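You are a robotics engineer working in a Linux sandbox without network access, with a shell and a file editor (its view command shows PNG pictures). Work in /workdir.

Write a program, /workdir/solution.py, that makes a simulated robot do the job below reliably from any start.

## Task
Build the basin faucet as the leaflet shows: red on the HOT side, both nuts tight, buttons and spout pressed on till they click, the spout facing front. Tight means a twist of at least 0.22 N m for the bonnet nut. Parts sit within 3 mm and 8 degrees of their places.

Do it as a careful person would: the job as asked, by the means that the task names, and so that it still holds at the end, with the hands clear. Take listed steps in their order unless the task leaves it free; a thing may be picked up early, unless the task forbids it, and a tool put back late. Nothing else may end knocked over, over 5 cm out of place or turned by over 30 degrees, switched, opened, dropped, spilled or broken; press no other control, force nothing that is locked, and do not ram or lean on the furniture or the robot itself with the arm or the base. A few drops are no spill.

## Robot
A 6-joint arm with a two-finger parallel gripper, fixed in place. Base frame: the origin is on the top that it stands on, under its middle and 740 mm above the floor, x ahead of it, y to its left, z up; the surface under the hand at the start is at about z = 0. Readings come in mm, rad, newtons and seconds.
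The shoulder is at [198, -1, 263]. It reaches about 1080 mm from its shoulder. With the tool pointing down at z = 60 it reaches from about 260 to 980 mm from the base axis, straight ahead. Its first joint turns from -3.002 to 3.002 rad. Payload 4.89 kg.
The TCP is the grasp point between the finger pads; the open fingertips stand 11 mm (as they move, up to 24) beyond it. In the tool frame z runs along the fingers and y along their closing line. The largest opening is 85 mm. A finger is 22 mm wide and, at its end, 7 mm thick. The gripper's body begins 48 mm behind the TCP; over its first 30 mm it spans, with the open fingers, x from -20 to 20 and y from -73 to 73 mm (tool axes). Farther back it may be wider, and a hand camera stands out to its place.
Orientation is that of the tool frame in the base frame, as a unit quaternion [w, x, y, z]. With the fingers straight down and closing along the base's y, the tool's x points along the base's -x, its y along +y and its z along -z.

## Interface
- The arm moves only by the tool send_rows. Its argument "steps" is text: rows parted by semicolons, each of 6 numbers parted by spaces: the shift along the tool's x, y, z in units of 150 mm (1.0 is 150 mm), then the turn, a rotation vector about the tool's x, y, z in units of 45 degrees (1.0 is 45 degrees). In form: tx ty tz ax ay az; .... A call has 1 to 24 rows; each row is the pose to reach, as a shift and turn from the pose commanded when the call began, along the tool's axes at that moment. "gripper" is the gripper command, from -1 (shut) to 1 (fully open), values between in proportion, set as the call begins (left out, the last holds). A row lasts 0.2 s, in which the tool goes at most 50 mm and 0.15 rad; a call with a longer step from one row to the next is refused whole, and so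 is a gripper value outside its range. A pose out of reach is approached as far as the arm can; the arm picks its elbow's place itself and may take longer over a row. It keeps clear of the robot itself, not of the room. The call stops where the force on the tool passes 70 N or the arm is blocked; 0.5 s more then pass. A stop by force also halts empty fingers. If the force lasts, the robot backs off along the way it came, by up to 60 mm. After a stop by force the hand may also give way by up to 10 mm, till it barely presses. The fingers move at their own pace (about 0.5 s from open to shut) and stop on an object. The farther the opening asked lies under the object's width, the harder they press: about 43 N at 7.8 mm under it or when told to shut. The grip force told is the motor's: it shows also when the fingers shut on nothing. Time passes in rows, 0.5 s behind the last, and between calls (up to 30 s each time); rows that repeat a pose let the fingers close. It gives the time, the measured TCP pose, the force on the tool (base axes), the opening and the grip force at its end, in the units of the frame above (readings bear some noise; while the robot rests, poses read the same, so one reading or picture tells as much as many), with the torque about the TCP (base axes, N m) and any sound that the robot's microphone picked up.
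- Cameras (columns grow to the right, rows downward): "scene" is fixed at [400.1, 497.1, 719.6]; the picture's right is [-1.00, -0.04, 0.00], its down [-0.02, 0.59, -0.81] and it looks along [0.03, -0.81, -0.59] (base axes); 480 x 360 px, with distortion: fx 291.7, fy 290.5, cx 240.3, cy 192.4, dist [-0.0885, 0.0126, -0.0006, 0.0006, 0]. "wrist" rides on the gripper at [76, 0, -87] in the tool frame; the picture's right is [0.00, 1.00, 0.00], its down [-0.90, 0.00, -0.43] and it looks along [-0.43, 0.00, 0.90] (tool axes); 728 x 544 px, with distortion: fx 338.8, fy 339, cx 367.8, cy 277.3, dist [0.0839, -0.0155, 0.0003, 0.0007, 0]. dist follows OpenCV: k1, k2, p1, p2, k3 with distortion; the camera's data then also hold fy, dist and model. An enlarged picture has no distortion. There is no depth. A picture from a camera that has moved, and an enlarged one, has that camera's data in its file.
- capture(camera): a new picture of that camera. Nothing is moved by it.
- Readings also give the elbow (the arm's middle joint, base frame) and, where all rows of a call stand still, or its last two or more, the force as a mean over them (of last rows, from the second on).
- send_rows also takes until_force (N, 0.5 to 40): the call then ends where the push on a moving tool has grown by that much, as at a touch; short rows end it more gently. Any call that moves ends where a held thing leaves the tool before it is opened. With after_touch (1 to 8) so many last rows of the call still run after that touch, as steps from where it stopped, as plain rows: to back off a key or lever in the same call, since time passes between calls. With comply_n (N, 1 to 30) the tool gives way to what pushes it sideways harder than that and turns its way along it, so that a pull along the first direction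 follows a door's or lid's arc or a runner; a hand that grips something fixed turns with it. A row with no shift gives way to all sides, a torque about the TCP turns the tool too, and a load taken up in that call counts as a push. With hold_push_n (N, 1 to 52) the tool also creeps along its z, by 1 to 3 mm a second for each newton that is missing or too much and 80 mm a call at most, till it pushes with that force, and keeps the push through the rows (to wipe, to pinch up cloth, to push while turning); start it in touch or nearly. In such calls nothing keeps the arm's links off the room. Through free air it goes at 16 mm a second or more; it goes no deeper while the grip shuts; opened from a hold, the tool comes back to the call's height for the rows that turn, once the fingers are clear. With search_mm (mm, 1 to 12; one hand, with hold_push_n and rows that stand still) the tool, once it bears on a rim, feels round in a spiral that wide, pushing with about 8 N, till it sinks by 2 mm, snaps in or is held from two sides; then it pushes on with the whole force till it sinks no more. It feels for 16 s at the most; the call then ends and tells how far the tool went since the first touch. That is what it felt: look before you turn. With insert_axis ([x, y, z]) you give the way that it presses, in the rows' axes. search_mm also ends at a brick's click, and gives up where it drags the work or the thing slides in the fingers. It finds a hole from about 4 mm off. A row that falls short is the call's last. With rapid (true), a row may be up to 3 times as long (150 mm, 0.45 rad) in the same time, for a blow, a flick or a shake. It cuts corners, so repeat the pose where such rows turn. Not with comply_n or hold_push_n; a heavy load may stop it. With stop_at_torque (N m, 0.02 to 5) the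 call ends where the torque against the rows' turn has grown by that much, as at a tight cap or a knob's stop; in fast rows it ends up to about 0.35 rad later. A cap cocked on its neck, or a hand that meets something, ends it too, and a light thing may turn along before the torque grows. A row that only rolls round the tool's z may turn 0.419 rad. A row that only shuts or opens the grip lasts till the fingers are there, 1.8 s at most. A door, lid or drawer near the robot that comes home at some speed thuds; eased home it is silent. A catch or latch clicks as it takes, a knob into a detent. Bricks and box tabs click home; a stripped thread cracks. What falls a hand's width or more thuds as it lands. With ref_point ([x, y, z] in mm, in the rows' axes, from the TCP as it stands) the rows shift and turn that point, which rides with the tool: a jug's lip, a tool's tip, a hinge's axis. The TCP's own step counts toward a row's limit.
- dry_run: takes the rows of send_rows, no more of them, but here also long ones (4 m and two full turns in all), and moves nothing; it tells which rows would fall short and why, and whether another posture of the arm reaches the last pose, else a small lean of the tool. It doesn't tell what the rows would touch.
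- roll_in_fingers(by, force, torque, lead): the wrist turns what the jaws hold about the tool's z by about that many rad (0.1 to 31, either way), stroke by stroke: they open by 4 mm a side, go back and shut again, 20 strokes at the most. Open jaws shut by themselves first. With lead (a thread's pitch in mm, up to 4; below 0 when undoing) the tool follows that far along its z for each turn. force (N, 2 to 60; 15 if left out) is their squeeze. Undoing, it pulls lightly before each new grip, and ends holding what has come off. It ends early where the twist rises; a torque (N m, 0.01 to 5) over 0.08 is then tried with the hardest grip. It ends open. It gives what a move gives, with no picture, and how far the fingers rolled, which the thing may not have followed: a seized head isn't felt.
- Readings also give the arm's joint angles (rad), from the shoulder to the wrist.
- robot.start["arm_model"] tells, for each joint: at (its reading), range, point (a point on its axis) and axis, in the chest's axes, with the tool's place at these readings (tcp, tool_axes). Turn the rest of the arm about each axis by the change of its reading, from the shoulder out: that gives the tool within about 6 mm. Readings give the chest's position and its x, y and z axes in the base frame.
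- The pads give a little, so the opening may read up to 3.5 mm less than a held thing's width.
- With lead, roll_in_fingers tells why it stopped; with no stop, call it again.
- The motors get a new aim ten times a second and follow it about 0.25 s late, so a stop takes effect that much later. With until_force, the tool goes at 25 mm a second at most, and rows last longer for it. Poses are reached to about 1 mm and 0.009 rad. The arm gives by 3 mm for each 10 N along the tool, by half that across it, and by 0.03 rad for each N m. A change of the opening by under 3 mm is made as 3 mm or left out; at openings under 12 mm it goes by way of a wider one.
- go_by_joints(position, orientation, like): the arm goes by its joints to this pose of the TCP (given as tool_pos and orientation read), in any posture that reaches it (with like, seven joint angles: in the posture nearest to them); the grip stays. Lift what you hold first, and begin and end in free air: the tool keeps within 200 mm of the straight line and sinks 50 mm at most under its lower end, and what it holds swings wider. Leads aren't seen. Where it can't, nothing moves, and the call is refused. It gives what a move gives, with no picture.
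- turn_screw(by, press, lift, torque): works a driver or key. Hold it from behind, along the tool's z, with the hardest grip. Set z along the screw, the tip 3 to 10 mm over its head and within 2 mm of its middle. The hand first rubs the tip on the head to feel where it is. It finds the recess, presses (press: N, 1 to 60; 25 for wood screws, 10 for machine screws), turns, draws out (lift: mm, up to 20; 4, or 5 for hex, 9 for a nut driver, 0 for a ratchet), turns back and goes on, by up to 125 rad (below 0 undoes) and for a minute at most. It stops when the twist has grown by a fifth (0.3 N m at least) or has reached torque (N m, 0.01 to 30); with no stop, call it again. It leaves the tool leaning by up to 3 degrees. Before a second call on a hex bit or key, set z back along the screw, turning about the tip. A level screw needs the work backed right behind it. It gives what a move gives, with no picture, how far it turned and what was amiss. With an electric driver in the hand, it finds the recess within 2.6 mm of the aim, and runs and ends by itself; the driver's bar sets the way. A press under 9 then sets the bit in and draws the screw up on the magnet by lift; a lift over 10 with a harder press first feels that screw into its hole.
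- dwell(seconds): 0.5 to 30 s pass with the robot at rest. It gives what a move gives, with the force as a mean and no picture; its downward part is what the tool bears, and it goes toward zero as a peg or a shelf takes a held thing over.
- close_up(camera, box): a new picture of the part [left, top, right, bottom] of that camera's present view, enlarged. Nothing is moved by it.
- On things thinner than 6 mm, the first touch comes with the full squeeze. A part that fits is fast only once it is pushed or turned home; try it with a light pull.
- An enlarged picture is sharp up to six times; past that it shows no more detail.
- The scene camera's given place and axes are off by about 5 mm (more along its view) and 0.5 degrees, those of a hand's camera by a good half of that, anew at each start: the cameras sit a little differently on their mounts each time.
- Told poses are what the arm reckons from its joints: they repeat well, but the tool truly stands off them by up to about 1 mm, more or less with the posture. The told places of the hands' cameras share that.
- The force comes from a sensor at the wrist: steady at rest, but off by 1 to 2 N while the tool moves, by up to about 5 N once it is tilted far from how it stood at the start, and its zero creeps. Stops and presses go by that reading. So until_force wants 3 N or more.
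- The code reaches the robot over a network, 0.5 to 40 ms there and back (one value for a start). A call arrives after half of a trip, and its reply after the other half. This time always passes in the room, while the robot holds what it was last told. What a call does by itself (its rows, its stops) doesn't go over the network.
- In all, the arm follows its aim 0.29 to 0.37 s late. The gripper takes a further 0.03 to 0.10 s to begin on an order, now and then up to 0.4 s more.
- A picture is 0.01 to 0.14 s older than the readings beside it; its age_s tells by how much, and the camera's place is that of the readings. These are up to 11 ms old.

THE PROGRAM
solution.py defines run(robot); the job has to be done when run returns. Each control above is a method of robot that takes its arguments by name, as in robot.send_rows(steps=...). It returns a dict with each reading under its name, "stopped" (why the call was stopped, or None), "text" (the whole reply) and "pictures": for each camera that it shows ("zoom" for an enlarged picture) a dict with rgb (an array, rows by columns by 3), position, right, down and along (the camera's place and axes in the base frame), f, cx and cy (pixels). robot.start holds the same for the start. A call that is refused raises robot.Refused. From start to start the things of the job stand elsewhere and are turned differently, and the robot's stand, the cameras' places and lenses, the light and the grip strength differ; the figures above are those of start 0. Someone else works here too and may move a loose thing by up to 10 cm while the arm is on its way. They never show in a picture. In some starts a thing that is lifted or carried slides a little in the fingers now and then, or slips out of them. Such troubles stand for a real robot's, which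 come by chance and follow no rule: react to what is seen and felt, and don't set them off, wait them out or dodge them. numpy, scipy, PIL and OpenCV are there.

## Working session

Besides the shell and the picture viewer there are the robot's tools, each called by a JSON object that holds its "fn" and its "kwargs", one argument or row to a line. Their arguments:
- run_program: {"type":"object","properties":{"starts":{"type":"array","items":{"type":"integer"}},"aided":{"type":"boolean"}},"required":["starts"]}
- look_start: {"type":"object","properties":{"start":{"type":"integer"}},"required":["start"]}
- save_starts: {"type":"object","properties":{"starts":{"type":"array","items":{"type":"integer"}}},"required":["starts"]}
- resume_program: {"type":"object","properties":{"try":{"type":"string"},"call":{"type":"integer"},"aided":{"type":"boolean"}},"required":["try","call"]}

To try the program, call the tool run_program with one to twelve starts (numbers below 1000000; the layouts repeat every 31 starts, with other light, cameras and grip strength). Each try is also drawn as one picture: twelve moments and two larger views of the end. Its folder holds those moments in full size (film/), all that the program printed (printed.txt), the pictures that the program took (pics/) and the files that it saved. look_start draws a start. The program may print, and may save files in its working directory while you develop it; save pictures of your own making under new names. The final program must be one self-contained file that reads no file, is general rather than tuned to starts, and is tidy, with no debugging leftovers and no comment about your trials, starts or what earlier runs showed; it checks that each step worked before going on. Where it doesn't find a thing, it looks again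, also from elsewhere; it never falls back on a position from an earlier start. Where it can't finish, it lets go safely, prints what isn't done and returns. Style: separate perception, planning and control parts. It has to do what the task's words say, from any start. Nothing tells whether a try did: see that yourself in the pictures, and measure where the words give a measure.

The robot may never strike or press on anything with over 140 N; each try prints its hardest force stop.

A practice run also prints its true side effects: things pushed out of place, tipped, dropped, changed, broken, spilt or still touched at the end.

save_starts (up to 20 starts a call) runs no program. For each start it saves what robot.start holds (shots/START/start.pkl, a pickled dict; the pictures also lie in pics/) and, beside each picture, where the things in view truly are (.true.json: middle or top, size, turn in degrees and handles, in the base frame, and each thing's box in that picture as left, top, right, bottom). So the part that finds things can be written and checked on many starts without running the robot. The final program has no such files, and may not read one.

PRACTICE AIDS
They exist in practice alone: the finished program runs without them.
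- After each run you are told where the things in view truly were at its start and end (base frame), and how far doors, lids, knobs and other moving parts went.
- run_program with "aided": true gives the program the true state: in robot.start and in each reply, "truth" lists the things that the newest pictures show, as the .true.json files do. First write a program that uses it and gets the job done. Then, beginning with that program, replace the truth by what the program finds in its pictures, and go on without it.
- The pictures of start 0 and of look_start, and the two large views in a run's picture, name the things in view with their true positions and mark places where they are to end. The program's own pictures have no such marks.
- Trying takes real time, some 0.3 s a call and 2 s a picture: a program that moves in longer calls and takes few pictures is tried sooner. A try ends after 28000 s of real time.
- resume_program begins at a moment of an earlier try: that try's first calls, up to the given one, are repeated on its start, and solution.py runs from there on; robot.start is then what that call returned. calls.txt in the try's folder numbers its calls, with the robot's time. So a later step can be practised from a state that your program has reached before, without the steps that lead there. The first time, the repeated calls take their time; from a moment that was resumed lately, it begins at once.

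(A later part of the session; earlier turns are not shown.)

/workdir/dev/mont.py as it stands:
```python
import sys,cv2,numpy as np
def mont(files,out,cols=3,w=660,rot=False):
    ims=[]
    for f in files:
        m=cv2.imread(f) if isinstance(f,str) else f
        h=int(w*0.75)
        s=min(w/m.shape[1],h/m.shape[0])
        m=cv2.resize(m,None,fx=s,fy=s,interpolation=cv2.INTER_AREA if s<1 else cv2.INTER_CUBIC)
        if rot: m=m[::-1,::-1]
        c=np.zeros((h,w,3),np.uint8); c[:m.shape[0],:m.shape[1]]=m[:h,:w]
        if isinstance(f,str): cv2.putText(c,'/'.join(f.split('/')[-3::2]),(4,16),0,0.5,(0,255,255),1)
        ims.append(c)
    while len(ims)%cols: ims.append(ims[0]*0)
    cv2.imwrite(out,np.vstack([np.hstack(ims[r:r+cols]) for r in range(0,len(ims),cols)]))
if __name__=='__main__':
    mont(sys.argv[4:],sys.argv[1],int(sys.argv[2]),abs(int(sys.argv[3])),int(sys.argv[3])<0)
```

```bash
cd /workdir; P=runs/070_start236/pics; python3 dev/mont.py v/a.png 4 400 $P/611_wrist.png $P/619_zoom.png $P/627_zoom.png $P/635_zoom.png $P/643_wrist.png $P/651_zoom.png $P/657_zoom.png $P/666_zoom.png $P/953_wrist.png $P/961_zoom.png $P/967_zoom.png $P/976_zoom.png; cat $P/967_zoom.json | head -c 900; sed -n '/def rod_in_guide/,/^def /p;/def fit_in_hand/,/^def /p;/def fit_slipped/,/^def /p' src/40_parts.py; grep -n "rod\|KNOB\|GUIDE" src/10_shapes.py
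```

```text
{"position": [383.3, -392.3, 292.9], "right": [-0.8655, 0.5009, -0.0009], "down": [0.2359, 0.4092, 0.8815], "along": [0.4419, 0.7626, -0.4723], "f": 560.5, "cx": 365.1, "cy": 329.8, "age_s": 0.029}def fit_in_hand(view, part, tool):
    """A held part as a close view shows it, if it has only settled between the pads."""
    shape = part.look
    spreads = (1.5, 0.7, 0.05, 0.003, 0.02 if shape.radius > 33 else 0.004, spin_spread(part) / 10)
    fits = [refine([view], shape, shifted(part.pose, aside * tool[:3, 0]), spreads, 1.2, tool @ rigid(15 * Z))
            for aside in (0, -1.5, 1.5)]
    score, pose = max(fits, key=lambda fit: fit[0])
    window = view.window(part.middle, shape.radius + 10, 2.5)
    return Part(part.kind, pose, np.sqrt(score * slide(window, shape, pose, 1)[0]))


def fit_slipped(view, part, tool):
def fit_slipped(view, part, tool):
    """A held part as a close view shows it, if it may have slid down or, less likely, swung between the pads."""
    pads, shape = tool @ rigid(15 * Z), part.look
    window = view.window(part.middle, shape.radius + 35, 2.5)

    def rated(score, pose):
        return Part(part.kind, pose, score * (1 - 0.6 * angle_between(pose[:3, 2], part.pose[:3, 2])))

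    swings = np.linspace(-0.48, 0.48, 9) * (0.4 if part.kind in RACKED else 1)
    swung = [pads @ rigid(turn=swing * Y) @ inverse(pads) @ part.pose for swing in swings]
    rough = [rated(*slide(window, shape, shifted(pose, -sink * Z), 3))
             for pose in swung for sink in np.arange(-3, min(shape.radius, SAG + 3), 3)]
    fits = []
    for guess in sorted(rough, key=by_score)[-5:]:
        score, pose = refine([view], shape, guess.pose, (1.0, 0.7, 1.5, 0.005, 0.06, spin_spread(part) / 10), 1.5, pads)
        fits.append(rated(np.sqrt(score * slide(window, shape, pose, 1)[0]), pose))
    return max(fits, key=by_score)


def way_up(view, part):
def rod_in_guide(views, pose, most_rise):
    """The rod that leans in its guide at this pose or up to so far above it, going by where its knob is seen."""
    middle, aside, votes = carry(pose, KNOB.middle), np.arange(-10, 10.1, 0.5), []
    places = (middle + lattice(aside, aside, np.arange(-1, most_rise, 0.5))).reshape(len(aside), -1, 3)
    for view in views:
        window = view.window(middle, 48, 3.0)
        scores = likeness(window, KNOB, pose, 100, False).astype(np.float32)
        votes.append(sample(scores, window.project(places) - window.project(middle) + 100).ravel())
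    votes = np.sort(votes, 0)[-max(2, len(views) - 1):].mean(0)
    knob = places.reshape(-1, 3)[votes.argmax()]
    axis = unit(knob - carry(pose, 14 * Z))
    return Part("rod", frame(X, axis, knob - KNOB.middle[2] * axis), float(votes.max()))


24:        self.section = cv2.erode(section, np.ones((5, 5), np.uint8))[:, 300:] > 0
218:PLATE_TOP, BOSS_TOP, SPIGOT_TOP, GUIDE_TOP = 50.0, 64.0, 78.0, 55.0
219:SPIGOT_AT, GUIDE_AT = (0.0, -6.0), (0.0, 18.0)
235:RACKED = {"spout": (78.75, 0, RACK_TOP), "rod": (26.25, 0, 4)}
237:KNOB_PROFILE = ((4.5, 100), (5.8, 102), (6.5, 112), (6.5, 115), (4, 118, None, CREASE), (0, 118))
238:KNOB = Shape(Turned((0, 100, "chrome"), *KNOB_PROFILE), spacing=0.7)
254:    "rod": Shape(Turned((0, 0, "chrome"), (2, 0), (2, 100), *KNOB_PROFILE)),
258:         "rod": Shape(Turned((0, 0, "white"), (1.4, 0), (1.4, 101), (4.2, 102), (4.6, 115), (2.8, 117.5), (0, 117.5)))}
262:          "rod": np.array([(0, 0, z, 2 if z < 100 else 6) for z in (2, *range(4, 99, 7), *range(103, 116, 2))])}
266:                 "rod": (87.5,), "spout": (91.5, -91.5)}
```

View /workdir/v/a.png

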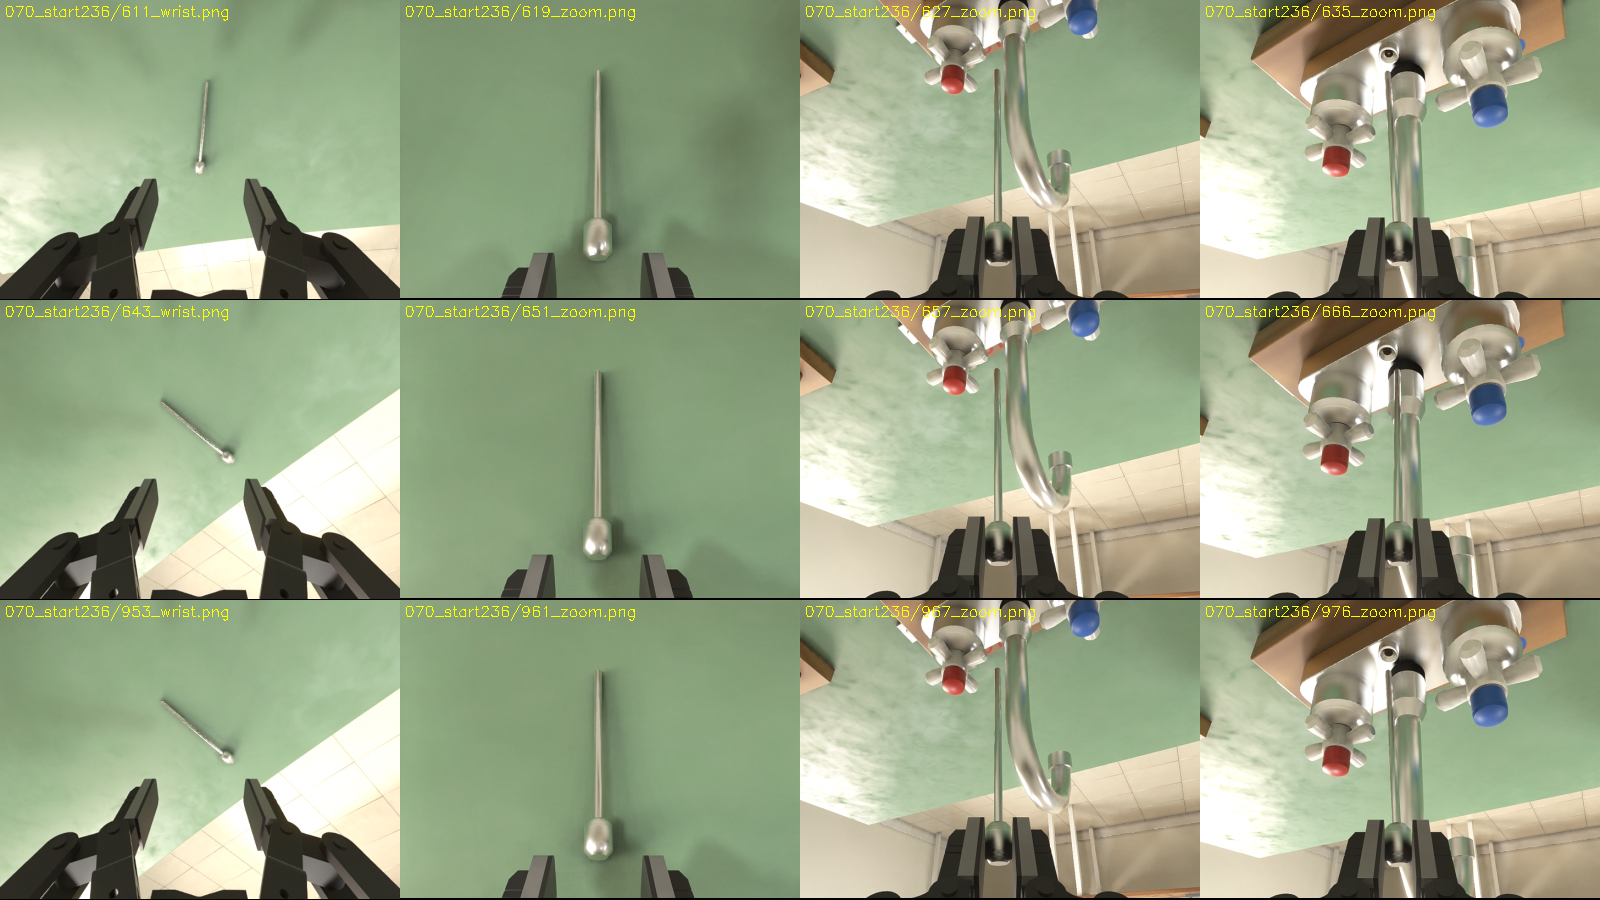

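```bash
cd /workdir; ls runs/070_start247/pics | grep png | awk -F_ '$1>330 && $1<620' | tr '\n' ' '; ls runs/070_start247/film
```

```text
337_zoom.png 339_wrist.png 340_zoom.png 343_zoom.png 347_zoom.png 350_zoom.png 355_zoom.png 363_zoom.png 365_wrist.png 366_zoom.png 368_zoom.png 370_zoom.png 373_zoom.png 378_zoom.png 382_zoom.png 388_zoom.png 390_zoom.png 393_zoom.png 397_zoom.png 403_zoom.png 405_zoom.png 407_zoom.png 411_zoom.png 416_zoom.png 418_zoom.png 421_zoom.png 425_zoom.png 431_zoom.png 433_zoom.png 435_zoom.png 438_zoom.png 444_zoom.png 446_zoom.png 449_zoom.png 452_zoom.png 455_zoom.png 458_zoom.png 460_zoom.png 462_zoom.png 464_wrist.png 466_wrist.png 468_wrist.png 471_wrist.png 473_wrist.png 475_wrist.png 477_wrist.png 479_wrist.png 482_wrist.png 484_wrist.png 486_wrist.png 489_wrist.png 491_wrist.png 493_wrist.png 495_wrist.png 497_wrist.png 499_wrist.png 503_wrist.png 508_wrist.png 510_zoom.png 512_zoom.png 514_zoom.png 516_zoom.png 518_wrist.png 519_zoom.png 521_zoom.png 524_zoom.png 526_wrist.png 527_zoom.png 529_zoom.png 531_zoom.png 533_wrist.png 535_wrist.png 537_wrist.png 539_wrist.png 542_wrist.png 544_wrist.png 546_wrist.png 548_wrist.png 550_wrist.png 552_wrist.png 554_wrist.png 557_wrist.png 559_wrist.png 561_wrist.png 563_wrist.png 565_wrist.png 567_wrist.png 572_wrist.png 576_wrist.png 578_zoom.png 580_zoom.png 582_zoom.png 584_zoom.png 586_wrist.png 587_zoom.png 589_zoom.png 591_zoom.png 594_wrist.png 595_zoom.png 597_zoom.png 599_zoom.png 601_wrist.png 603_wrist.png 606_wrist.png 609_wrist.png 611_wrist.png 613_wrist.png 615_wrist.png 617_wrist.png 619_wrist.png 00_0s.png
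01_81s.png
02_156s.png
03_242s.png
04_379s.png
05_586s.png
06_902s.png
07_1117s.png
08_1383s.png
09_1712s.png
10_2238s.png
11_2729s.png
```

View /workdir/runs/070_start247/film.png

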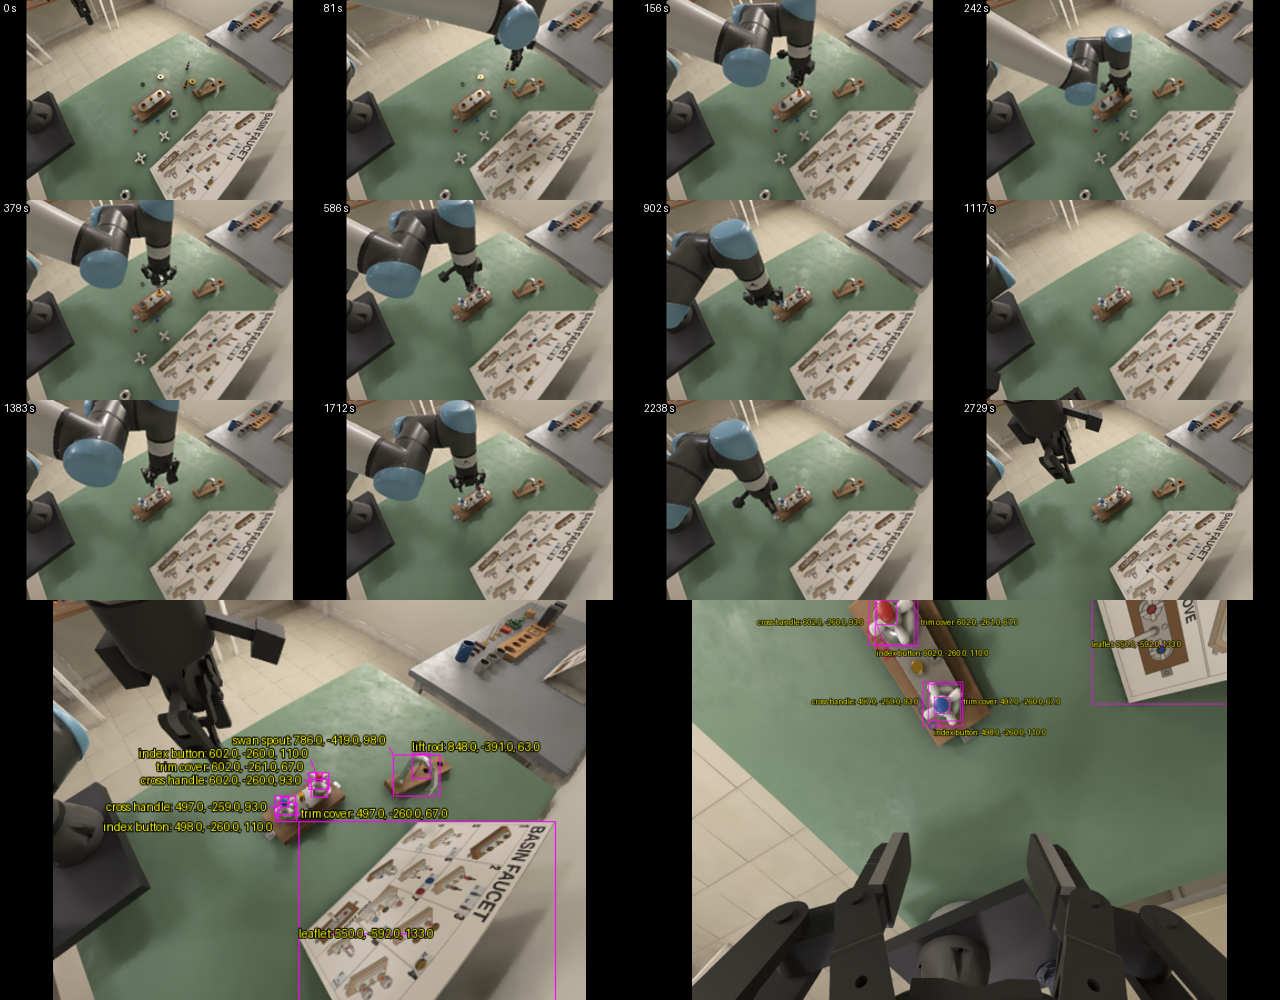

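```bash
cd /workdir; P=runs/070_start247/pics; python3 dev/mont.py v/a.png 4 400 $P/370_zoom.png $P/373_zoom.png $P/378_zoom.png $P/382_zoom.png $P/388_zoom.png $P/390_zoom.png $P/393_zoom.png $P/397_zoom.png $P/403_zoom.png $P/405_zoom.png $P/416_zoom.png $P/418_zoom.png; awk '$1>=345 && $1<=420' runs/070_start247/calls.txt | awk '{printf "%s:%s:%s ",$1,$2,substr($4,1,5)}'
```

```text
345:597.6:send_ 346:597.6:close 347:601.8:send_ 348:601.8:close 349:607.6:send_ 350:609.1:send_ 351:609.1:close 352:615.0:send_ 353:618.3:send_ 354:618.3:close 355:620.5:send_ 356:623.5:send_ 357:629.0:send_ 358:630.8:send_ 359:634.5:send_ 360:634.6:close 361:638.6:send_ 362:638.7:close 363:642.8:send_ 364:642.9:close 365:648.6:send_ 366:651.9:send_ 367:651.9:close 368:657.7:send_ 369:661.0:send_ 370:662.9:send_ 371:665.6:send_ 372:665.6:close 373:669.7:send_ 374:669.7:close 375:675.5:send_ 376:677.0:send_ 377:677.0:close 378:682.9:send_ 379:686.2:send_ 380:686.3:close 381:688.6:send_ 382:691.5:send_ 383:697.0:send_ 384:698.9:send_ 385:702.5:send_ 386:702.5:close 387:706.6:send_ 388:706.7:close 389:710.9:send_ 390:710.9:close 391:716.7:send_ 392:720.0:send_ 393:720.0:close 394:725.7:send_ 395:729.0:send_ 396:730.9:send_ 397:733.6:send_ 398:733.6:close 399:737.8:send_ 400:737.8:close 401:743.6:send_ 402:745.1:send_ 403:745.2:close 404:751.0:send_ 405:754.3:send_ 406:754.4:close 407:756.5:send_ 408:759.4:send_ 409:759.4:close 410:764.8:send_ 411:764.8:close 412:768.6:send_ 413:768.6:close 414:774.2:send_ 415:774.2:close 416:776.6:send_ 417:776.6:captu 418:780.1:send_ 419:780.2:captu 420:785.5:send_ 
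```

View /workdir/v/a.png

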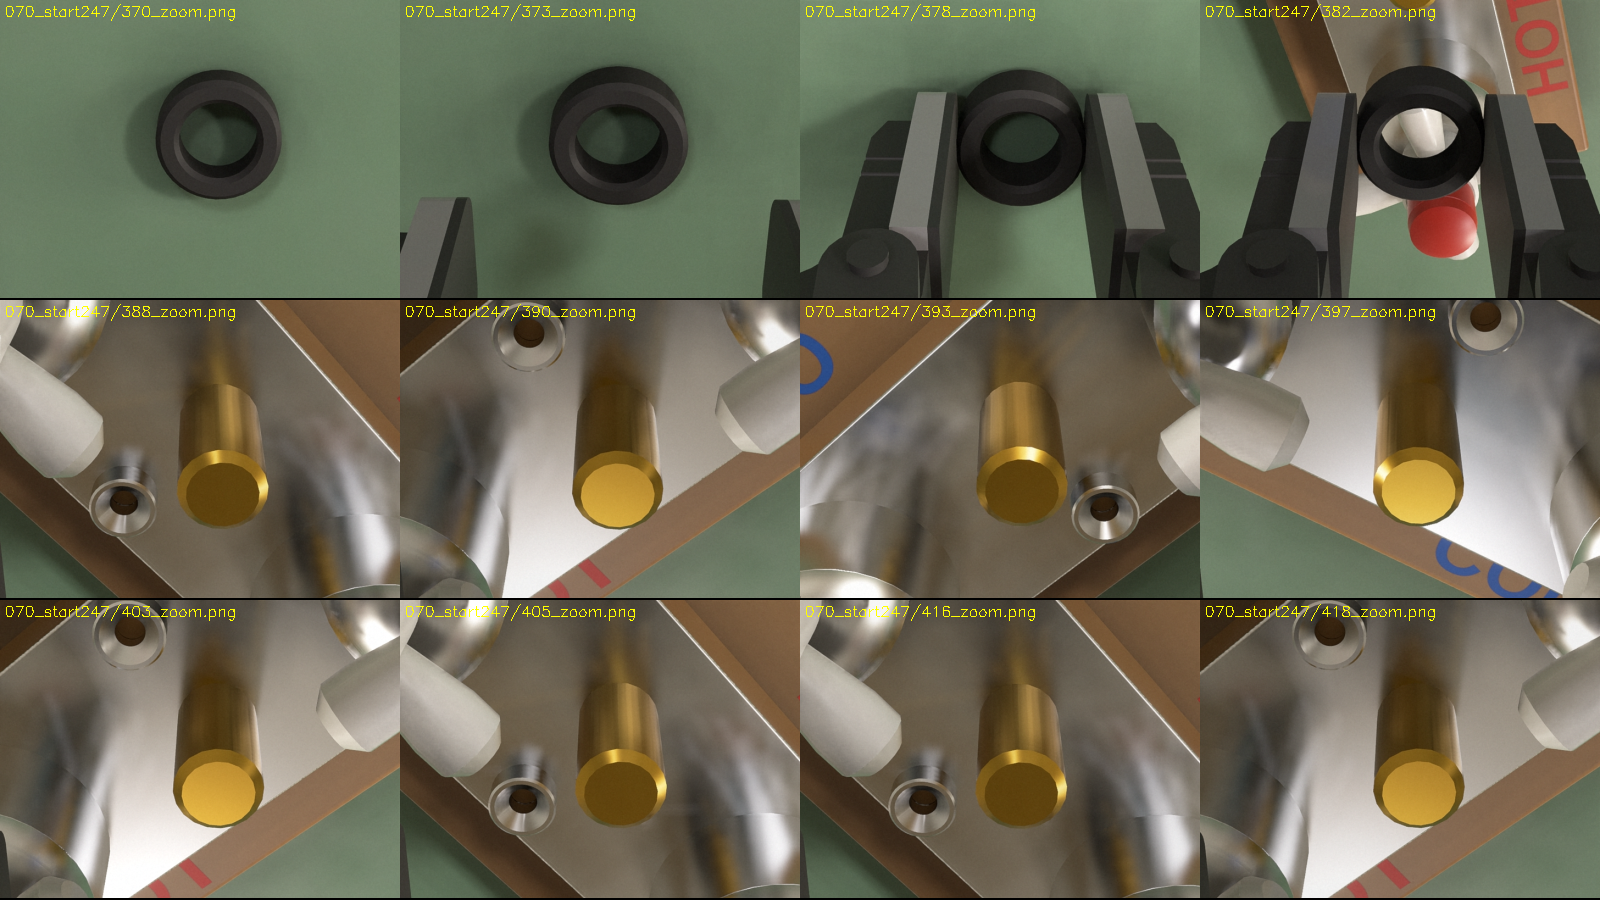

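```bash
cd /workdir; awk '$1>=315 && $1<=346' runs/070_start247/calls.txt | awk '{printf "%s:%s:%s ",$1,$2,substr($4,1,5)}'; echo; cat dev/dbg.py; grep -n "Placing(c[0-9.]* o[0-9]* seat1 \[ *-\?0\. *-6\. *67" -A3 runs/0[45]*/trace.txt runs/06*/trace.txt | grep "until_force': 12" | sed -e 's/trace.txt-[0-9]*-//' -e 's/runs.//' -e "s/{'until_force': 12}//" -e 's/the commanded pose.*//'| cut -c1-170 | awk '{$2="";$3="";print}' | tail -90
```

```text
315:549.9:close 316:551.4:send_ 317:552.5:send_ 318:554.3:send_ 319:556.0:send_ 320:558.1:send_ 321:559.4:send_ 322:559.5:close 323:562.4:send_ 324:562.5:captu 325:562.8:close 326:565.8:send_ 327:565.8:close 328:570.4:send_ 329:570.5:close 330:573.3:dry_r 331:574.8:send_ 332:574.9:close 333:576.0:send_ 334:578.3:send_ 335:579.4:send_ 336:580.5:send_ 337:580.5:close 338:582.7:send_ 339:586.4:send_ 340:586.4:close 341:588.0:send_ 342:592.7:send_ 343:593.9:send_ 344:595.2:send_ 345:597.6:send_ 346:597.6:close 


# ---------------- development trace ----------------
import pickle as _pk, time as _time, traceback as _tb
np.set_printoptions(suppress=True, linewidth=220, precision=2)
_LOG=[]; _F=open('trace.txt','w'); _S={'t':0,'n':0,'w':None,'truth':[]}
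def _p(*a): print(f"[{_S['n']} {_S['t']:.0f}s]",*a,file=_F,flush=True)
def _b(p):
    w=_S['w']
    return (carry(inverse(w.bench.body),p) if w and w.bench else np.array(p)).round(1)
def _d(x):
    if isinstance(x,Part): return f"{x.kind}@{_b(x.pose[:3,3])} lean{np.degrees(x.lean):.1f} q{x.score:.2f}"
    if isinstance(x,Grasp): return f"Grasp(c{x.cost:.1f} o{x.opening:.0f} w{x.width} fit{int(x.can_fit)} tilt{np.degrees(np.pi-x.load.lean):.0f} {x.load.pose[:3,3]})"
    if isinstance(x,Placing): return f"Placing(c{x.cost:.1f} o{x.opening:.0f} seat{int(x.on_seat)} {_b(x.pose[:3,3])})"
    if isinstance(x,Seat): return x.name
    if isinstance(x,(list,tuple)): return '['+', '.join(map(_d,x[:3]))+']'
    if isinstance(x,(float,np.floating)): return f"{x:.2f}"
    if isinstance(x,np.ndarray): return str(x.round(2)) if x.size<7 else ''
    return '' if isinstance(x,(View,Worker,Planner,Bench,Shape)) else str(x)
def _wrap(owner,name,args=True,keep=False):
    f=owner[name] if isinstance(owner,dict) else getattr(owner,name)
    def g(*a,**k):
        t=_time.process_time(); r=f(*a,**k); t=_time.process_time()-t
        _p(name,' '.join(s for s in map(_d,a) if s) if args else '','->',_d(r),f'({t:.1f}s)' if t>1.5 else '')
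        return r
    if isinstance(owner,dict): owner[name]=g
    else: setattr(owner,name,g)
for _n in ('pinpoint','fit_freely','fit_in_hand','fit_slipped','part_on_axis','part_on_rack','reading_offset'): _wrap(globals(),_n,False)
_wrap(Planner,'grasps'); _wrap(Planner,'stroke'); _wrap(Worker,'bring'); _wrap(Worker,'check_load'); _wrap(Worker,'rub_seal_on'); _wrap(Worker,'square_up'); _wrap(Worker,'skew'); _wrap(Worker,'set_down'); _wrap(Worker,'pull_tight'); _wrap(Worker,'search'); _wrap(Worker,'build_in'); _wrap(Worker,'inspect'); _wrap(Arm,'pinch'); _wrap(Worker,'push_seal_down'); _wrap(Worker,'drag_clear'); _wrap(Planner,'drag'); _wrap(globals(),'fit_propped',False)
_up=Bench.update
def _update(self,view,middle,radius):
    _up(self,view,middle,radius); _p('bench',', '.join(f"{p.kind[:7]}{_b(p.middle)[:2].round().astype(int)}{p.score:.2f}"+(f" L{np.degrees(p.lean):.0f}" if p.lean>0.1 else '') for p in self.loose if np.linalg.norm((p.middle-middle)[:2])<radius))
Bench.update=_update
_ut=Bench.update_tops
def _updt(self,view,kind,m):
    _ut(self,view,kind,m); _p('tops',_d(self.candidates(kind)))
Bench.update_tops=_updt
_ac=adjust_camera
def adjust_camera(v,b):
    r=_ac(v,b); _p('calib',round(r[0],3),r[1][:3,3],turn_of(r[1])*1000,r[2][:3,3],turn_of(r[2])*1000); return r
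_si=Setback.__init__
def _sinit(self,*a): _si(self,*a); _p('SETBACK',*a)
Setback.__init__=_sinit
_wi=Worker.__init__
def _winit(self,r): _S['w']=self; _wi(self,r)
Worker.__init__=_winit
class _Robot:
    def __init__(s,r): s.r=r; s.start=r.start; s.Refused=r.Refused
    def __getattr__(s,name):
        f=getattr(s.r,name)
        def g(**k):
            r=f(**k); _S['n']+=1; _S['t']=r.get('time',_S['t']); w=_S['w']
            if r.get('truth'): _S['truth']=r['truth']
            if name in('capture','close_up'):
                pic=r['pictures']['wrist' if name=='capture' else 'zoom']
                _LOG.append(dict(n=_S['n'],pic={k:v for k,v in pic.items() if k!='rgb'},jpg=cv2.imencode('.png',pic['rgb'])[1],tool=w.arm.pose,opening=w.arm.opening,mount=w.camera.mount,table=w.camera.table_colour,truth=r.get('truth'),load=w.grasp and (w.grasp.load.kind,w.grasp.load.pose),
                    bench=w.bench and dict(body=w.bench.body,rack=w.bench.rack,leaflet=w.bench.leaflet,loose=[(p.kind,p.pose,p.score) for p in w.bench.loose],fitted=[(p.kind,p.pose) for p in w.bench.fitted])))
                if w.bench and r.get('truth'):
                    near=[t for t in r['truth'] if np.hypot(*(np.array(t['centre'])-w.arm.pose[:3,3])[:2])<25]
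                    if near: _p('   truth',[(t['name'][-6:],tuple(_b(t['centre'])[:2].tolist()),t['foot_top_z'][0],t['tilt'],t['yaw']) for t in near[-3:]])
                    odd=[t for t in r['truth'] if name=='capture' and t['tilt']>5 and t['name']!='leaflet']
                    if odd: _p('   odd',[(t['name'][-6:],tuple(_b(t['centre'])[:2].tolist()),t['foot_top_z'],t['tilt'],t['yaw']) for t in odd])
            elif name=='dry_run':
                if r.get('would fall short'): _p('  dry',r['would fall short'][-140:])
            else:
                o={a:b for a,b in k.items() if a not in('steps','insert_axis')}
                extra=[l for l in r['text'].split('\n') if l.split(':')[0] not in ('time','tool_pos','orientation','wrist_force','moment','width','gripper_force','joint angles','elbow','chest position','chest axes','mean force',"joints allow a turn about the tool's z of")]
                extra=' | '.join(extra).replace("the force on the tool changed by as much as was asked; the commanded pose now lies on the row's line, as far along as the tool got",'touch')
                n=k.get('steps','').count(';')+1
                if extra or set(o)-{'gripper'} or n<=2:
                    _p('  ',name[:4],n,{a:round(b,2) for a,b in o.items()} or '',_b(np.array(r['tool_pos'])+w.arm.offset),'j6',r['joint angles'][6],'F',r['wrist_force'],'Mz',r['moment'][2],'w',r['width'],'g',r['gripper_force'],extra[:260])
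            return r
        return g
_run=run
def run(robot):
    try: _run(_Robot(robot))
    except Exception: _p(_tb.format_exc()); print(_tb.format_exc()[-500:])
    finally: _pk.dump(_LOG,open('log.pkl','wb')); _F.close()
044_start140/[47   21 [-0.1 -6.2 93.9] j6 -1.093 F [1.0, 0.0, 0.3] Mz -0.01 w 24.5 g 5.6
044_start141/[68   21 [ 0.2 -6.1 92.9] j6 -2.813 F [0.6, -0.3, 0.1] Mz 0.01 w 24.8 g 9.3
044_start142/[47   21 [-0.7 -5.7 99.8] j6 -1.946 F [0.9, -0.5, -0.3] Mz 0.05 w 24.0 g 4.7 stopped in row 21: touch
044_start143/[45   21 [ 0.3 -5.4 94.3] j6 -1.386 F [-0.3, -0.7, 0.4] Mz 0.01 w 24.0 g 5.4
044_start144/[48   21 [-0.4 -6.4 93.9] j6 -1.388 F [0.0, 0.2, 1.2] Mz 0.01 w 24.4 g 5.0
044_start145/[47   21 [-0.4 -5.8 92.8] j6 -0.466 F [1.5, -0.2, 0.8] Mz 0.02 w 24.3 g 5.7
045_start141/[68   21 [ 0.3 -6. 93.7] j6 -2.812 F [0.6, -0.6, 0.2] Mz 0.01 w 24.8 g 10.1
045_start142/[47   21 [-0.4 -5.2 95.9] j6 -1.937 F [-3.3, -1.0, 6.0] Mz 0.02 w 24.0 g 8.1
045_start143/[47   21 [-0.4 -5.8 93.9] j6 -1.396 F [-0.5, 0.2, 1.2] Mz 0.02 w 24.4 g 6.0
045_start144/[46   21 [-0.3 -6.2 95. ] j6 -1.393 F [-0.5, -1.4, 2.1] Mz 0.01 w 24.9 g 3.1
045_start146/[60   21 [ 0. -7.2 93.6] j6 0.33 F [-0.1, 0.2, 0.2] Mz 0.01 w 24.8 g 5.1
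045_start147/[50   21 [-1.5 -6.7 95.3] j6 -1.508 F [0.0, 0.0, 0.8] Mz 0.02 w 24.3 g 5.9
046_start150/[435   21 [ 0.2 -6. 93.3] j6 2.154 F [-0.8, 0.6, -1.0] Mz -0.01 w 24.8 g 6.0
046_start151/[623   21 [ 1.9 -6.7 94.4] j6 0.408 F [-4.6, -0.4, 4.6] Mz 0.02 w 24.3 g 6.6
046_start152/[376   21 [-0.1 -6.3 93.6] j6 1.632 F [0.1, -0.3, -0.9] Mz 0.03 w 24.9 g 5.5
046_start153/[474   21 [-0.4 -5.3 93.1] j6 -0.618 F [-0.7, -0.4, 0.4] Mz 0.02 w 24.8 g 7.5
046_start154/[343   21 [-0.1 -6. 92.6] j6 2.157 F [-0.1, -2.5, 0.5] Mz 0.03 w 24.0 g 3.9
046_start155/[374   21 [-0.4 -5.8 93.5] j6 -0.466 F [-0.7, 0.0, 0.0] Mz -0.02 w 24.8 g 6.3
046_start156/[347   21 [-0.2 -5.5 99.4] j6 2.018 F [-0.3, -0.2, 0.7] Mz 0.0 w 24.4 g 6.0 stopped in row 21: touch
046_start157/[378   21 [-3.7 -5.1 97.5] j6 -0.485 F [0.3, -1.3, 5.3] Mz 0.01 w 24.1 g 5.4
046_start158/[346   21 [-0.2 -5.7 93.9] j6 -0.45 F [0.1, -1.8, 1.8] Mz 0.02 w 25.2 g 6.7
046_start159/[467   21 [-1.5 -6.1 99.4] j6 -0.976 F [0.6, 0.7, 0.3] Mz -0.03 w 24.5 g 7.6 stopped in row 21: touch
046_start160/[374   21 [ 0.5 -5.7 92.9] j6 -0.611 F [0.2, 0.5, 0.5] Mz 0.01 w 24.8 g 9.2
046_start161/[429   21 [ 1.7 -5.5 94.8] j6 -1.154 F [-0.2, 0.0, 0.9] Mz 0.0 w 24.8 g 7.1
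049_start162/[451   21 [ 0.2 -6. 94.4] j6 -0.312 F [-0.4, 0.7, 2.3] Mz 0.01 w 24.2 g 5.3
049_start163/[364   21 [-2.1 -5.5 95.1] j6 -0.663 F [1.5, 2.8, 1.8] Mz 0.01 w 24.4 g 6.9
049_start164/[474   21 [-0.2 -6.1 93.9] j6 -0.456 F [0.5, 0.1, 1.2] Mz 0.0 w 24.9 g 7.9
049_start165/[621   21 [ 3.4 -5.6 103.6] j6 -0.819 F [-0.2, 0.5, 0.0] Mz -0.03 w 24.4 g 5.5 stopped in row 20: touch
049_start166/[392   21 [-0. -4.8 99.9] j6 -0.459 F [0.3, 0.7, 0.2] Mz 0.0 w 25.6 g 7.3 stopped in row 21: touch
049_start167/[358   21 [ 1.3 -5.2 95.1] j6 2.772 F [-1.4, -0.3, 8.5] Mz 0.01 w 24.5 g 8.5
049_start169/[656   21 [-1.7 -6.7 94.2] j6 2.007 F [0.7, -0.5, 0.9] Mz 0.01 w 24.7 g 7.5 stops so far: 3, the hardest at 70 N
049_start170/[350   21 [-1.7 -5.6 94.6] j6 -0.593 F [0.7, 2.0, 5.4] Mz 0.0 w 24.8 g 6.0
049_start171/[369   21 [-1.1 -6. 94.7] j6 -0.302 F [-1.0, -0.3, 4.3] Mz 0.01 w 24.8 g 5.7
049_start172/[521   21 [-0.3 -5.7 93.2] j6 -0.464 F [0.9, 0.0, 0.4] Mz 0.01 w 24.8 g 6.5
049_start173/[413   21 [ 0.3 -5.9 93.2] j6 2.772 F [0.5, -0.3, 2.1] Mz 0.0 w 24.8 g 5.6
050_start152/[424   21 [-0.4 -6. 93.1] j6 -1.0 F [0.3, -0.2, -1.6] Mz 0.03 w 24.0 g 3.5
050_start165/[386   21 [ 3.7 -7.2 101.8] j6 -0.82 F [-0.8, -1.1, -0.8] Mz -0.06 w 23.9 g 5.6 stopped in row 21: touch
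050_start167/[368   21 [-0.1 -6.3 94.2] j6 -2.733 F [1.6, 0.1, 2.0] Mz -0.01 w 24.5 g 6.1
050_start168/[382   21 [-0.8 -6. 92.6] j6 -0.808 F [-0.3, 0.6, 0.8] Mz 0.0 w 24.2 g 5.2
050_start169/[420   21 [-0.1 -6. 92.9] j6 -1.14 F [1.4, -0.5, 0.4] Mz 0.01 w 24.7 g 7.4
050_start174/[437   21 [-0.5 -6.2 94. ] j6 -0.607 F [0.2, -0.7, 1.2] Mz 0.09 w 24.8 g 5.2
051_start175/[352   21 [ 0.5 -6.3 92.4] j6 -1.14 F [1.4, -0.2, 1.8] Mz 0.03 w 24.0 g 4.6
051_start176/[383   21 [-0.9 -6.2 94. ] j6 -0.988 F [-1.0, 0.9, 1.0] Mz -0.03 w 24.7 g 6.6
051_start177/[606   21 [ 0.9 -5.5 99.7] j6 2.679 F [-0.2, -0.5, -1.4] Mz 0.0 w 25.2 g 7.6 stopped in row 21: touch
051_start178/[470   21 [-1.4 -5.9 93.9] j6 -0.653 F [-1.6, 0.8, 0.6] Mz -0.01 w 24.4 g 8.5
051_start179/[344   21 [-0.7 -6.1 93.3] j6 -0.463 F [-0.2, -0.4, -0.2] Mz 0.02 w 24.7 g 7.4
051_start180/[340   21 [ 1.3 -5.4 94.9] j6 -1.241 F [0.6, -0.9, 0.4] Mz -0.01 w 24.9 g 6.6
051_start181/[392   21 [-1.2 -5.6 96.1] j6 -0.459 F [0.6, -0.3, -0.4] Mz -0.01 w 24.0 g 8.9 stopped in row 21: touch
051_start182/[364   21 [ 0.8 -6.3 93.5] j6 0.408 F [-0.1, 1.5, 1.8] Mz 0.0 w 24.4 g 7.9
051_start183/[350   21 [ 0.2 -5.5 94.9] j6 1.36 F [-0.1, -1.1, 0.4] Mz -0.01 w 24.5 g 4.6
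051_start184/[433   21 [-0.1 -5.9 94.2] j6 -0.597 F [-1.3, -3.1, 2.2] Mz 0.01 w 25.6 g 15.6
051_start185/[346   21 [-0.8 -5.5 93.5] j6 -0.463 F [-0.6, -0.3, -0.2] Mz 0.03 w 23.9 g 6.0
051_start186/[376   21 [-0.4 -6.6 93.8] j6 -0.972 F [-0.7, 0.4, 1.1] Mz 0.01 w 24.0 g 5.7
052_start187/[381   21 [ 0.9 -5.6 96.6] j6 2.014 F [1.8, 0.0, 1.5] Mz 0.03 w 24.5 g 3.4
052_start188/[369   21 [-2.7 -5.1 96.8] j6 -0.503 F [-0.4, 0.3, 5.4] Mz 0.05 w 23.9 g 5.1
052_start189/[422   21 [ 0.6 -5.4 93.6] j6 -0.461 F [0.6, -0.4, 0.0] Mz 0.02 w 24.2 g 4.7
052_start190/[377   21 [ 0.6 -5.8 94.1] j6 2.155 F [1.9, 2.2, 1.0] Mz 0.02 w 24.8 g 10.7
052_start191/[380   21 [-0.1 -6. 92.7] j6 -0.6 F [-0.7, 0.2, -0.5] Mz 0.0 w 24.4 g 4.8
052_start192/[354   21 [ 1.5 -5.5 95.3] j6 -1.155 F [0.5, -0.3, 0.4] Mz -0.01 w 24.8 g 6.5
052_start193/[354   21 [-0.6 -5.9 92.2] j6 -0.298 F [0.0, -0.8, 1.0] Mz 0.0 w 22.8 g 0.0 stopped in row 21: the held thing left the tool;
052_start194/[412   21 [-1.7 -5.7 94.6] j6 -0.674 F [-0.5, -0.4, 0.4] Mz 0.07 w 24.4 g 6.4
052_start195/[399   21 [-0.4 -5.1 93.3] j6 -0.466 F [-0.2, -0.2, 0.5] Mz -0.02 w 24.8 g 7.4
052_start196/[393   21 [ 4.3 -5.8 95.8] j6 -0.826 F [0.9, -0.2, 1.3] Mz 0.06 w 24.3 g 5.0
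052_start197/[371   21 [ 0.4 -5.5 92.9] j6 -0.456 F [0.7, 1.0, 0.5] Mz 0.03 w 25.3 g 7.9
052_start198/[344   21 [ 0.6 -5.1 95.4] j6 -2.723 F [-2.4, -1.4, 4.1] Mz 0.01 w 25.2 g 7.1
059_start150/[43   21 [-0.1 -6. 94.9] j6 -1.25 F [-1.7, 0.7, 0.2] Mz 0.0 w 23.9 g 10.4 stopped in row 21: the held thing left the tool;
059_start151/[47   21 [-0.7 -6.2 94. ] j6 -2.728 F [2.0, -1.7, 2.2] Mz 0.02 w 24.0 g 7.5
059_start152/[48   21 [ 0.1 -6.2 93.7] j6 -1.796 F [-0.3, -0.1, -0.4] Mz 0.02 w 24.9 g 4.7
059_start153/[68   21 [-0.2 -4.4 93.9] j6 0.173 F [-0.4, -0.4, -0.2] Mz 0.01 w 24.8 g 6.5
059_start154/[47   21 [ 0.1 -5.7 93.3] j6 -0.457 F [1.0, -0.8, 0.3] Mz 0.02 w 24.0 g 6.7
059_start155/[48   21 [ 0. -6. 93.7] j6 0.318 F [-0.2, -0.1, 0.6] Mz -0.02 w 24.8 g 7.4
059_start156/[43   21 [ 0.5 -4.3 94.8] j6 1.211 F [-1.4, 1.0, 1.1] Mz 0.03 w 24.4 g 9.8
059_start157/[62   21 [ 0.7 -5.9 94.1] j6 -1.239 F [0.5, 0.8, 0.0] Mz 0.02 w 24.4 g 6.8
062_start215/[364   21 [ 0.6 -5. 99.4] j6 -0.618 F [-0.5, -1.5, -0.3] Mz 0.0 w 22.9 g 0.7 stopped in row 21: touch
062_start217/[397   21 [-0.2 -5.6 93.3] j6 -0.456 F [0.0, 0.9, -0.2] Mz 0.0 w 24.5 g 3.7
062_start219/[381   21 [-0.9 -5.5 95. ] j6 -0.487 F [-1.1, -3.6, 2.3] Mz 0.02 w 24.0 g 4.6
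068_start234/[36   21 [ 0.2 -5.9 94. ] j6 -0.456 F [0.8, -0.3, 1.9] Mz 0.01 w 24.0 g 3.4
069_start160/[132   21 [-0.9 -5.5 95.6] j6 0.199 F [-0.4, -1.9, 3.2] Mz 0.03 w 24.5 g 7.0
069_start161/[138   21 [-0.4 -6.5 93.1] j6 1.108 F [-0.3, 0.0, 0.1] Mz -0.01 w 24.1 g 3.5
069_start162/[340   21 [-0.1 -6.2 93.4] j6 -1.88 F [-1.7, 0.0, 1.6] Mz 0.01 w 25.4 g 6.9
069_start163/[144   21 [-0.4 -6.7 93.5] j6 0.963 F [0.0, -0.6, 1.3] Mz 0.02 w 24.1 g 2.8
069_start165/[357   21 [ 0.2 -5.9 93.1] j6 0.323 F [0.0, -0.1, 0.6] Mz 0.04 w 24.8 g 6.5
069_start166/[241   21 [-0.5 -5. 95.9] j6 0.326 F [-0.3, 0.8, 4.4] Mz 0.01 w 24.1 g 5.2
069_start167/[129   21 [ 0.6 -5.3 93.5] j6 -0.374 F [0.1, 0.2, 1.2] Mz -0.01 w 24.5 g 7.1
```

{"fn": "save_starts", "kwargs": {
  "starts": [236,247]
}}

```text
shots/236: start.pkl, pics/000_scene.true.json, pics/000_wrist.true.json
shots/247: start.pkl, pics/000_scene.true.json, pics/000_wrist.true.json
```

```bash
cd /workdir; cat > solution.py <<'E'
def run(robot):
    print(robot.start['text'][:900])
    def look(tag):
        r=robot.capture(camera='wrist'); robot.close_up(camera='wrist',box=[250,200,490,420])
        print(tag,[t for t in r.get('truth',[]) if 'seal' in t['name']])
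        r=robot.capture(camera='scene')
        print(tag,[t for t in r.get('truth',[]) if 'seal' in t['name']])
    look('a')
    print(robot.send_rows(steps='0 0 0 0 0 0',gripper=0.01)['text'][:700])
    look('b')
E
```

```text
(no output)
```

{"fn": "resume_program", "kwargs": {
  "try": "070_start247",
  "call": 342,
  "aided": true
}}

```text
start 247: the program ran to its end; ended at 594 s after 7 calls; force stops 0; side effects: none; picture: runs/072_start247/film.png
truly, at the start (base frame, mm): valve cartridge middle [771.0, -297.0, 37.0], turned 78.0 degrees; trim cover middle [202.0, -513.0, 17.0], turned 132.0 degrees; cross handle middle [484.0, -434.0, 9.0], turned 15.0 degrees; valve cartridge middle [886.0, -204.0, 37.0], turned 74.0 degrees; trim cover middle [594.0, -381.0, 17.0], turned 108.0 degrees; cross handle middle [336.0, -439.0, 9.0], turned 81.0 degrees; spout seal middle [591.0, -115.0, 5.0], turned -66.0 degrees; lift rod middle [848.0, -391.0, 63.0], turned 166.0 degrees; bonnet nut middle [707.0, -148.0, 7.0], turned -151.0 degrees; index button middle [393.0, -317.0, 8.0], turned -151.0 degrees; bonnet nut middle [830.0, -301.0, 7.0], turned 4.0 degrees; index button middle [512.0, -349.0, 8.0], turned 113.0 degrees; swan spout middle [786.0, -419.0, 98.0], turned -14.0 degrees
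truly, at the end (base frame, mm): trim cover middle [497.0, -260.0, 67.0], turned 150.0 degrees; cross handle middle [602.0, -260.0, 93.0], turned 0.0 degrees; trim cover middle [602.0, -261.0, 67.0], turned 90.0 degrees; cross handle middle [497.0, -259.0, 93.0], turned 91.0 degrees; spout seal middle [556.0, -240.0, 63.0], turned -10.0 degrees; lift rod middle [848.0, -391.0, 63.0], turned 166.0 degrees; index button middle [602.0, -260.0, 110.0], turned -122.0 degrees; index button middle [498.0, -260.0, 110.0], turned 128.0 degrees; swan spout middle [786.0, -419.0, 98.0], turned -14.0 degrees; leaflet middle [550.0, -592.0, 133.0], turned -179.0 degrees; valve rack middle [874.0, -397.0, 22.0], turned 166.0 degrees
time: 592.7
tool_pos: [550.8, -252.9, 101.2]
orientation: [0.001, 0.135, 0.991, 0.004]
wrist_force: [0.2, 0.1, -0.9]
moment: [0.04, 0.03, 0.01]
width: 22.8
gripper_force: 0.1
joint angles: [-0.724, 0.452, 0.0, 1.998, 2.447, 1.562, -0.454]
elbow: [203.9, -118.0, 645.0]
joints allow a turn about the tool's z of: [3.491, -2.618]
chest position: [0.1, -0.2, 263.1]
chest axes: [[1.0, 0.0, 0.0], [0.0, 1.0, 0.0], [0.0, 0.0, 1.0]]
stopped in row 21: the force on the tool changed by as much as was asked; the commanded pose now lies on the row's line, as far along as the tool got
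a [{'name': 'spout seal', 'centre': [553.0, -244.0, 71.0], 'size': [25.0, 25.0, 9.0], 'yaw': -10.0, 'tilt': 80, 'foot_top_z': [53.0, 89.0]}]
a [{'name': 'spout seal', 'centre': [553.0, -244.0, 71.0], 'size': [25.0, 25.0, 9.0], 'yaw': -9.0, 'tilt': 80, 'foot_top_z': [54.0, 89.0]}]
time: 594.0
tool_pos: [550.9, -252.8, 101.2]
orientation: [0.001, 0.135, 0.991, 0.004]
wrist_force: [0.0, -0.4, -1.4]
mean force: [0.17, -0.13, -0.85]
moment: [0.07, 0.0, 0.02]
width: 42.7
gripper_force: 0.1
joint angles: [-0.724, 0.452, 0.0, 1.998, 2.449, 1.562, -0.454]
elbow: [203.9, -118.0, 645.0]
joints allow a turn about the tool's z of: [3.491, -2.618]
chest position: [0.1, -0.2, 263.1]
chest axes: [[1.0, 0.0, 0.0], [0.0, 1.0, 0.0], [0.0, 0.0, 1.0]]
b [{'name': 'spout seal', 'centre': [556.0, -240.0, 63.0], 'size': [25.0, 25.0, 9.0], 'yaw': -10.0, 'tilt': 90, 'foot_top_z': [45.0, 80.0]}]
b [{'name': 'spout seal', 'centre': [556.0, -240.0, 63.0], 'size': [25.0, 25.0, 9.0], 'yaw': -10.0, 'tilt': 90, 'foot_top_z': [45.0, 80.0]}]
```

```bash
cd /workdir; cp dev/clean_070.py solution.py; P=runs/072_start247/pics; ls $P | grep png; python3 dev/mont.py v/a.png 3 520 $(ls $P/*zoom.png $P/*wrist.png | tail -4) runs/070_start247/pics/382_zoom.png; cat runs/070_start247/pics/382_zoom.json
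```

```text
386_wrist.png
387_zoom.png
388_scene.png
390_wrist.png
391_zoom.png
392_scene.png
{"position": [475.2, -233.3, 257.9], "right": [0.2693, 0.9631, 0.0016], "down": [0.8676, -0.2433, 0.4337], "along": [0.4181, -0.1153, -0.9011], "f": 1314.5, "cx": 366.3, "cy": 46.9, "age_s": 0.039}
```

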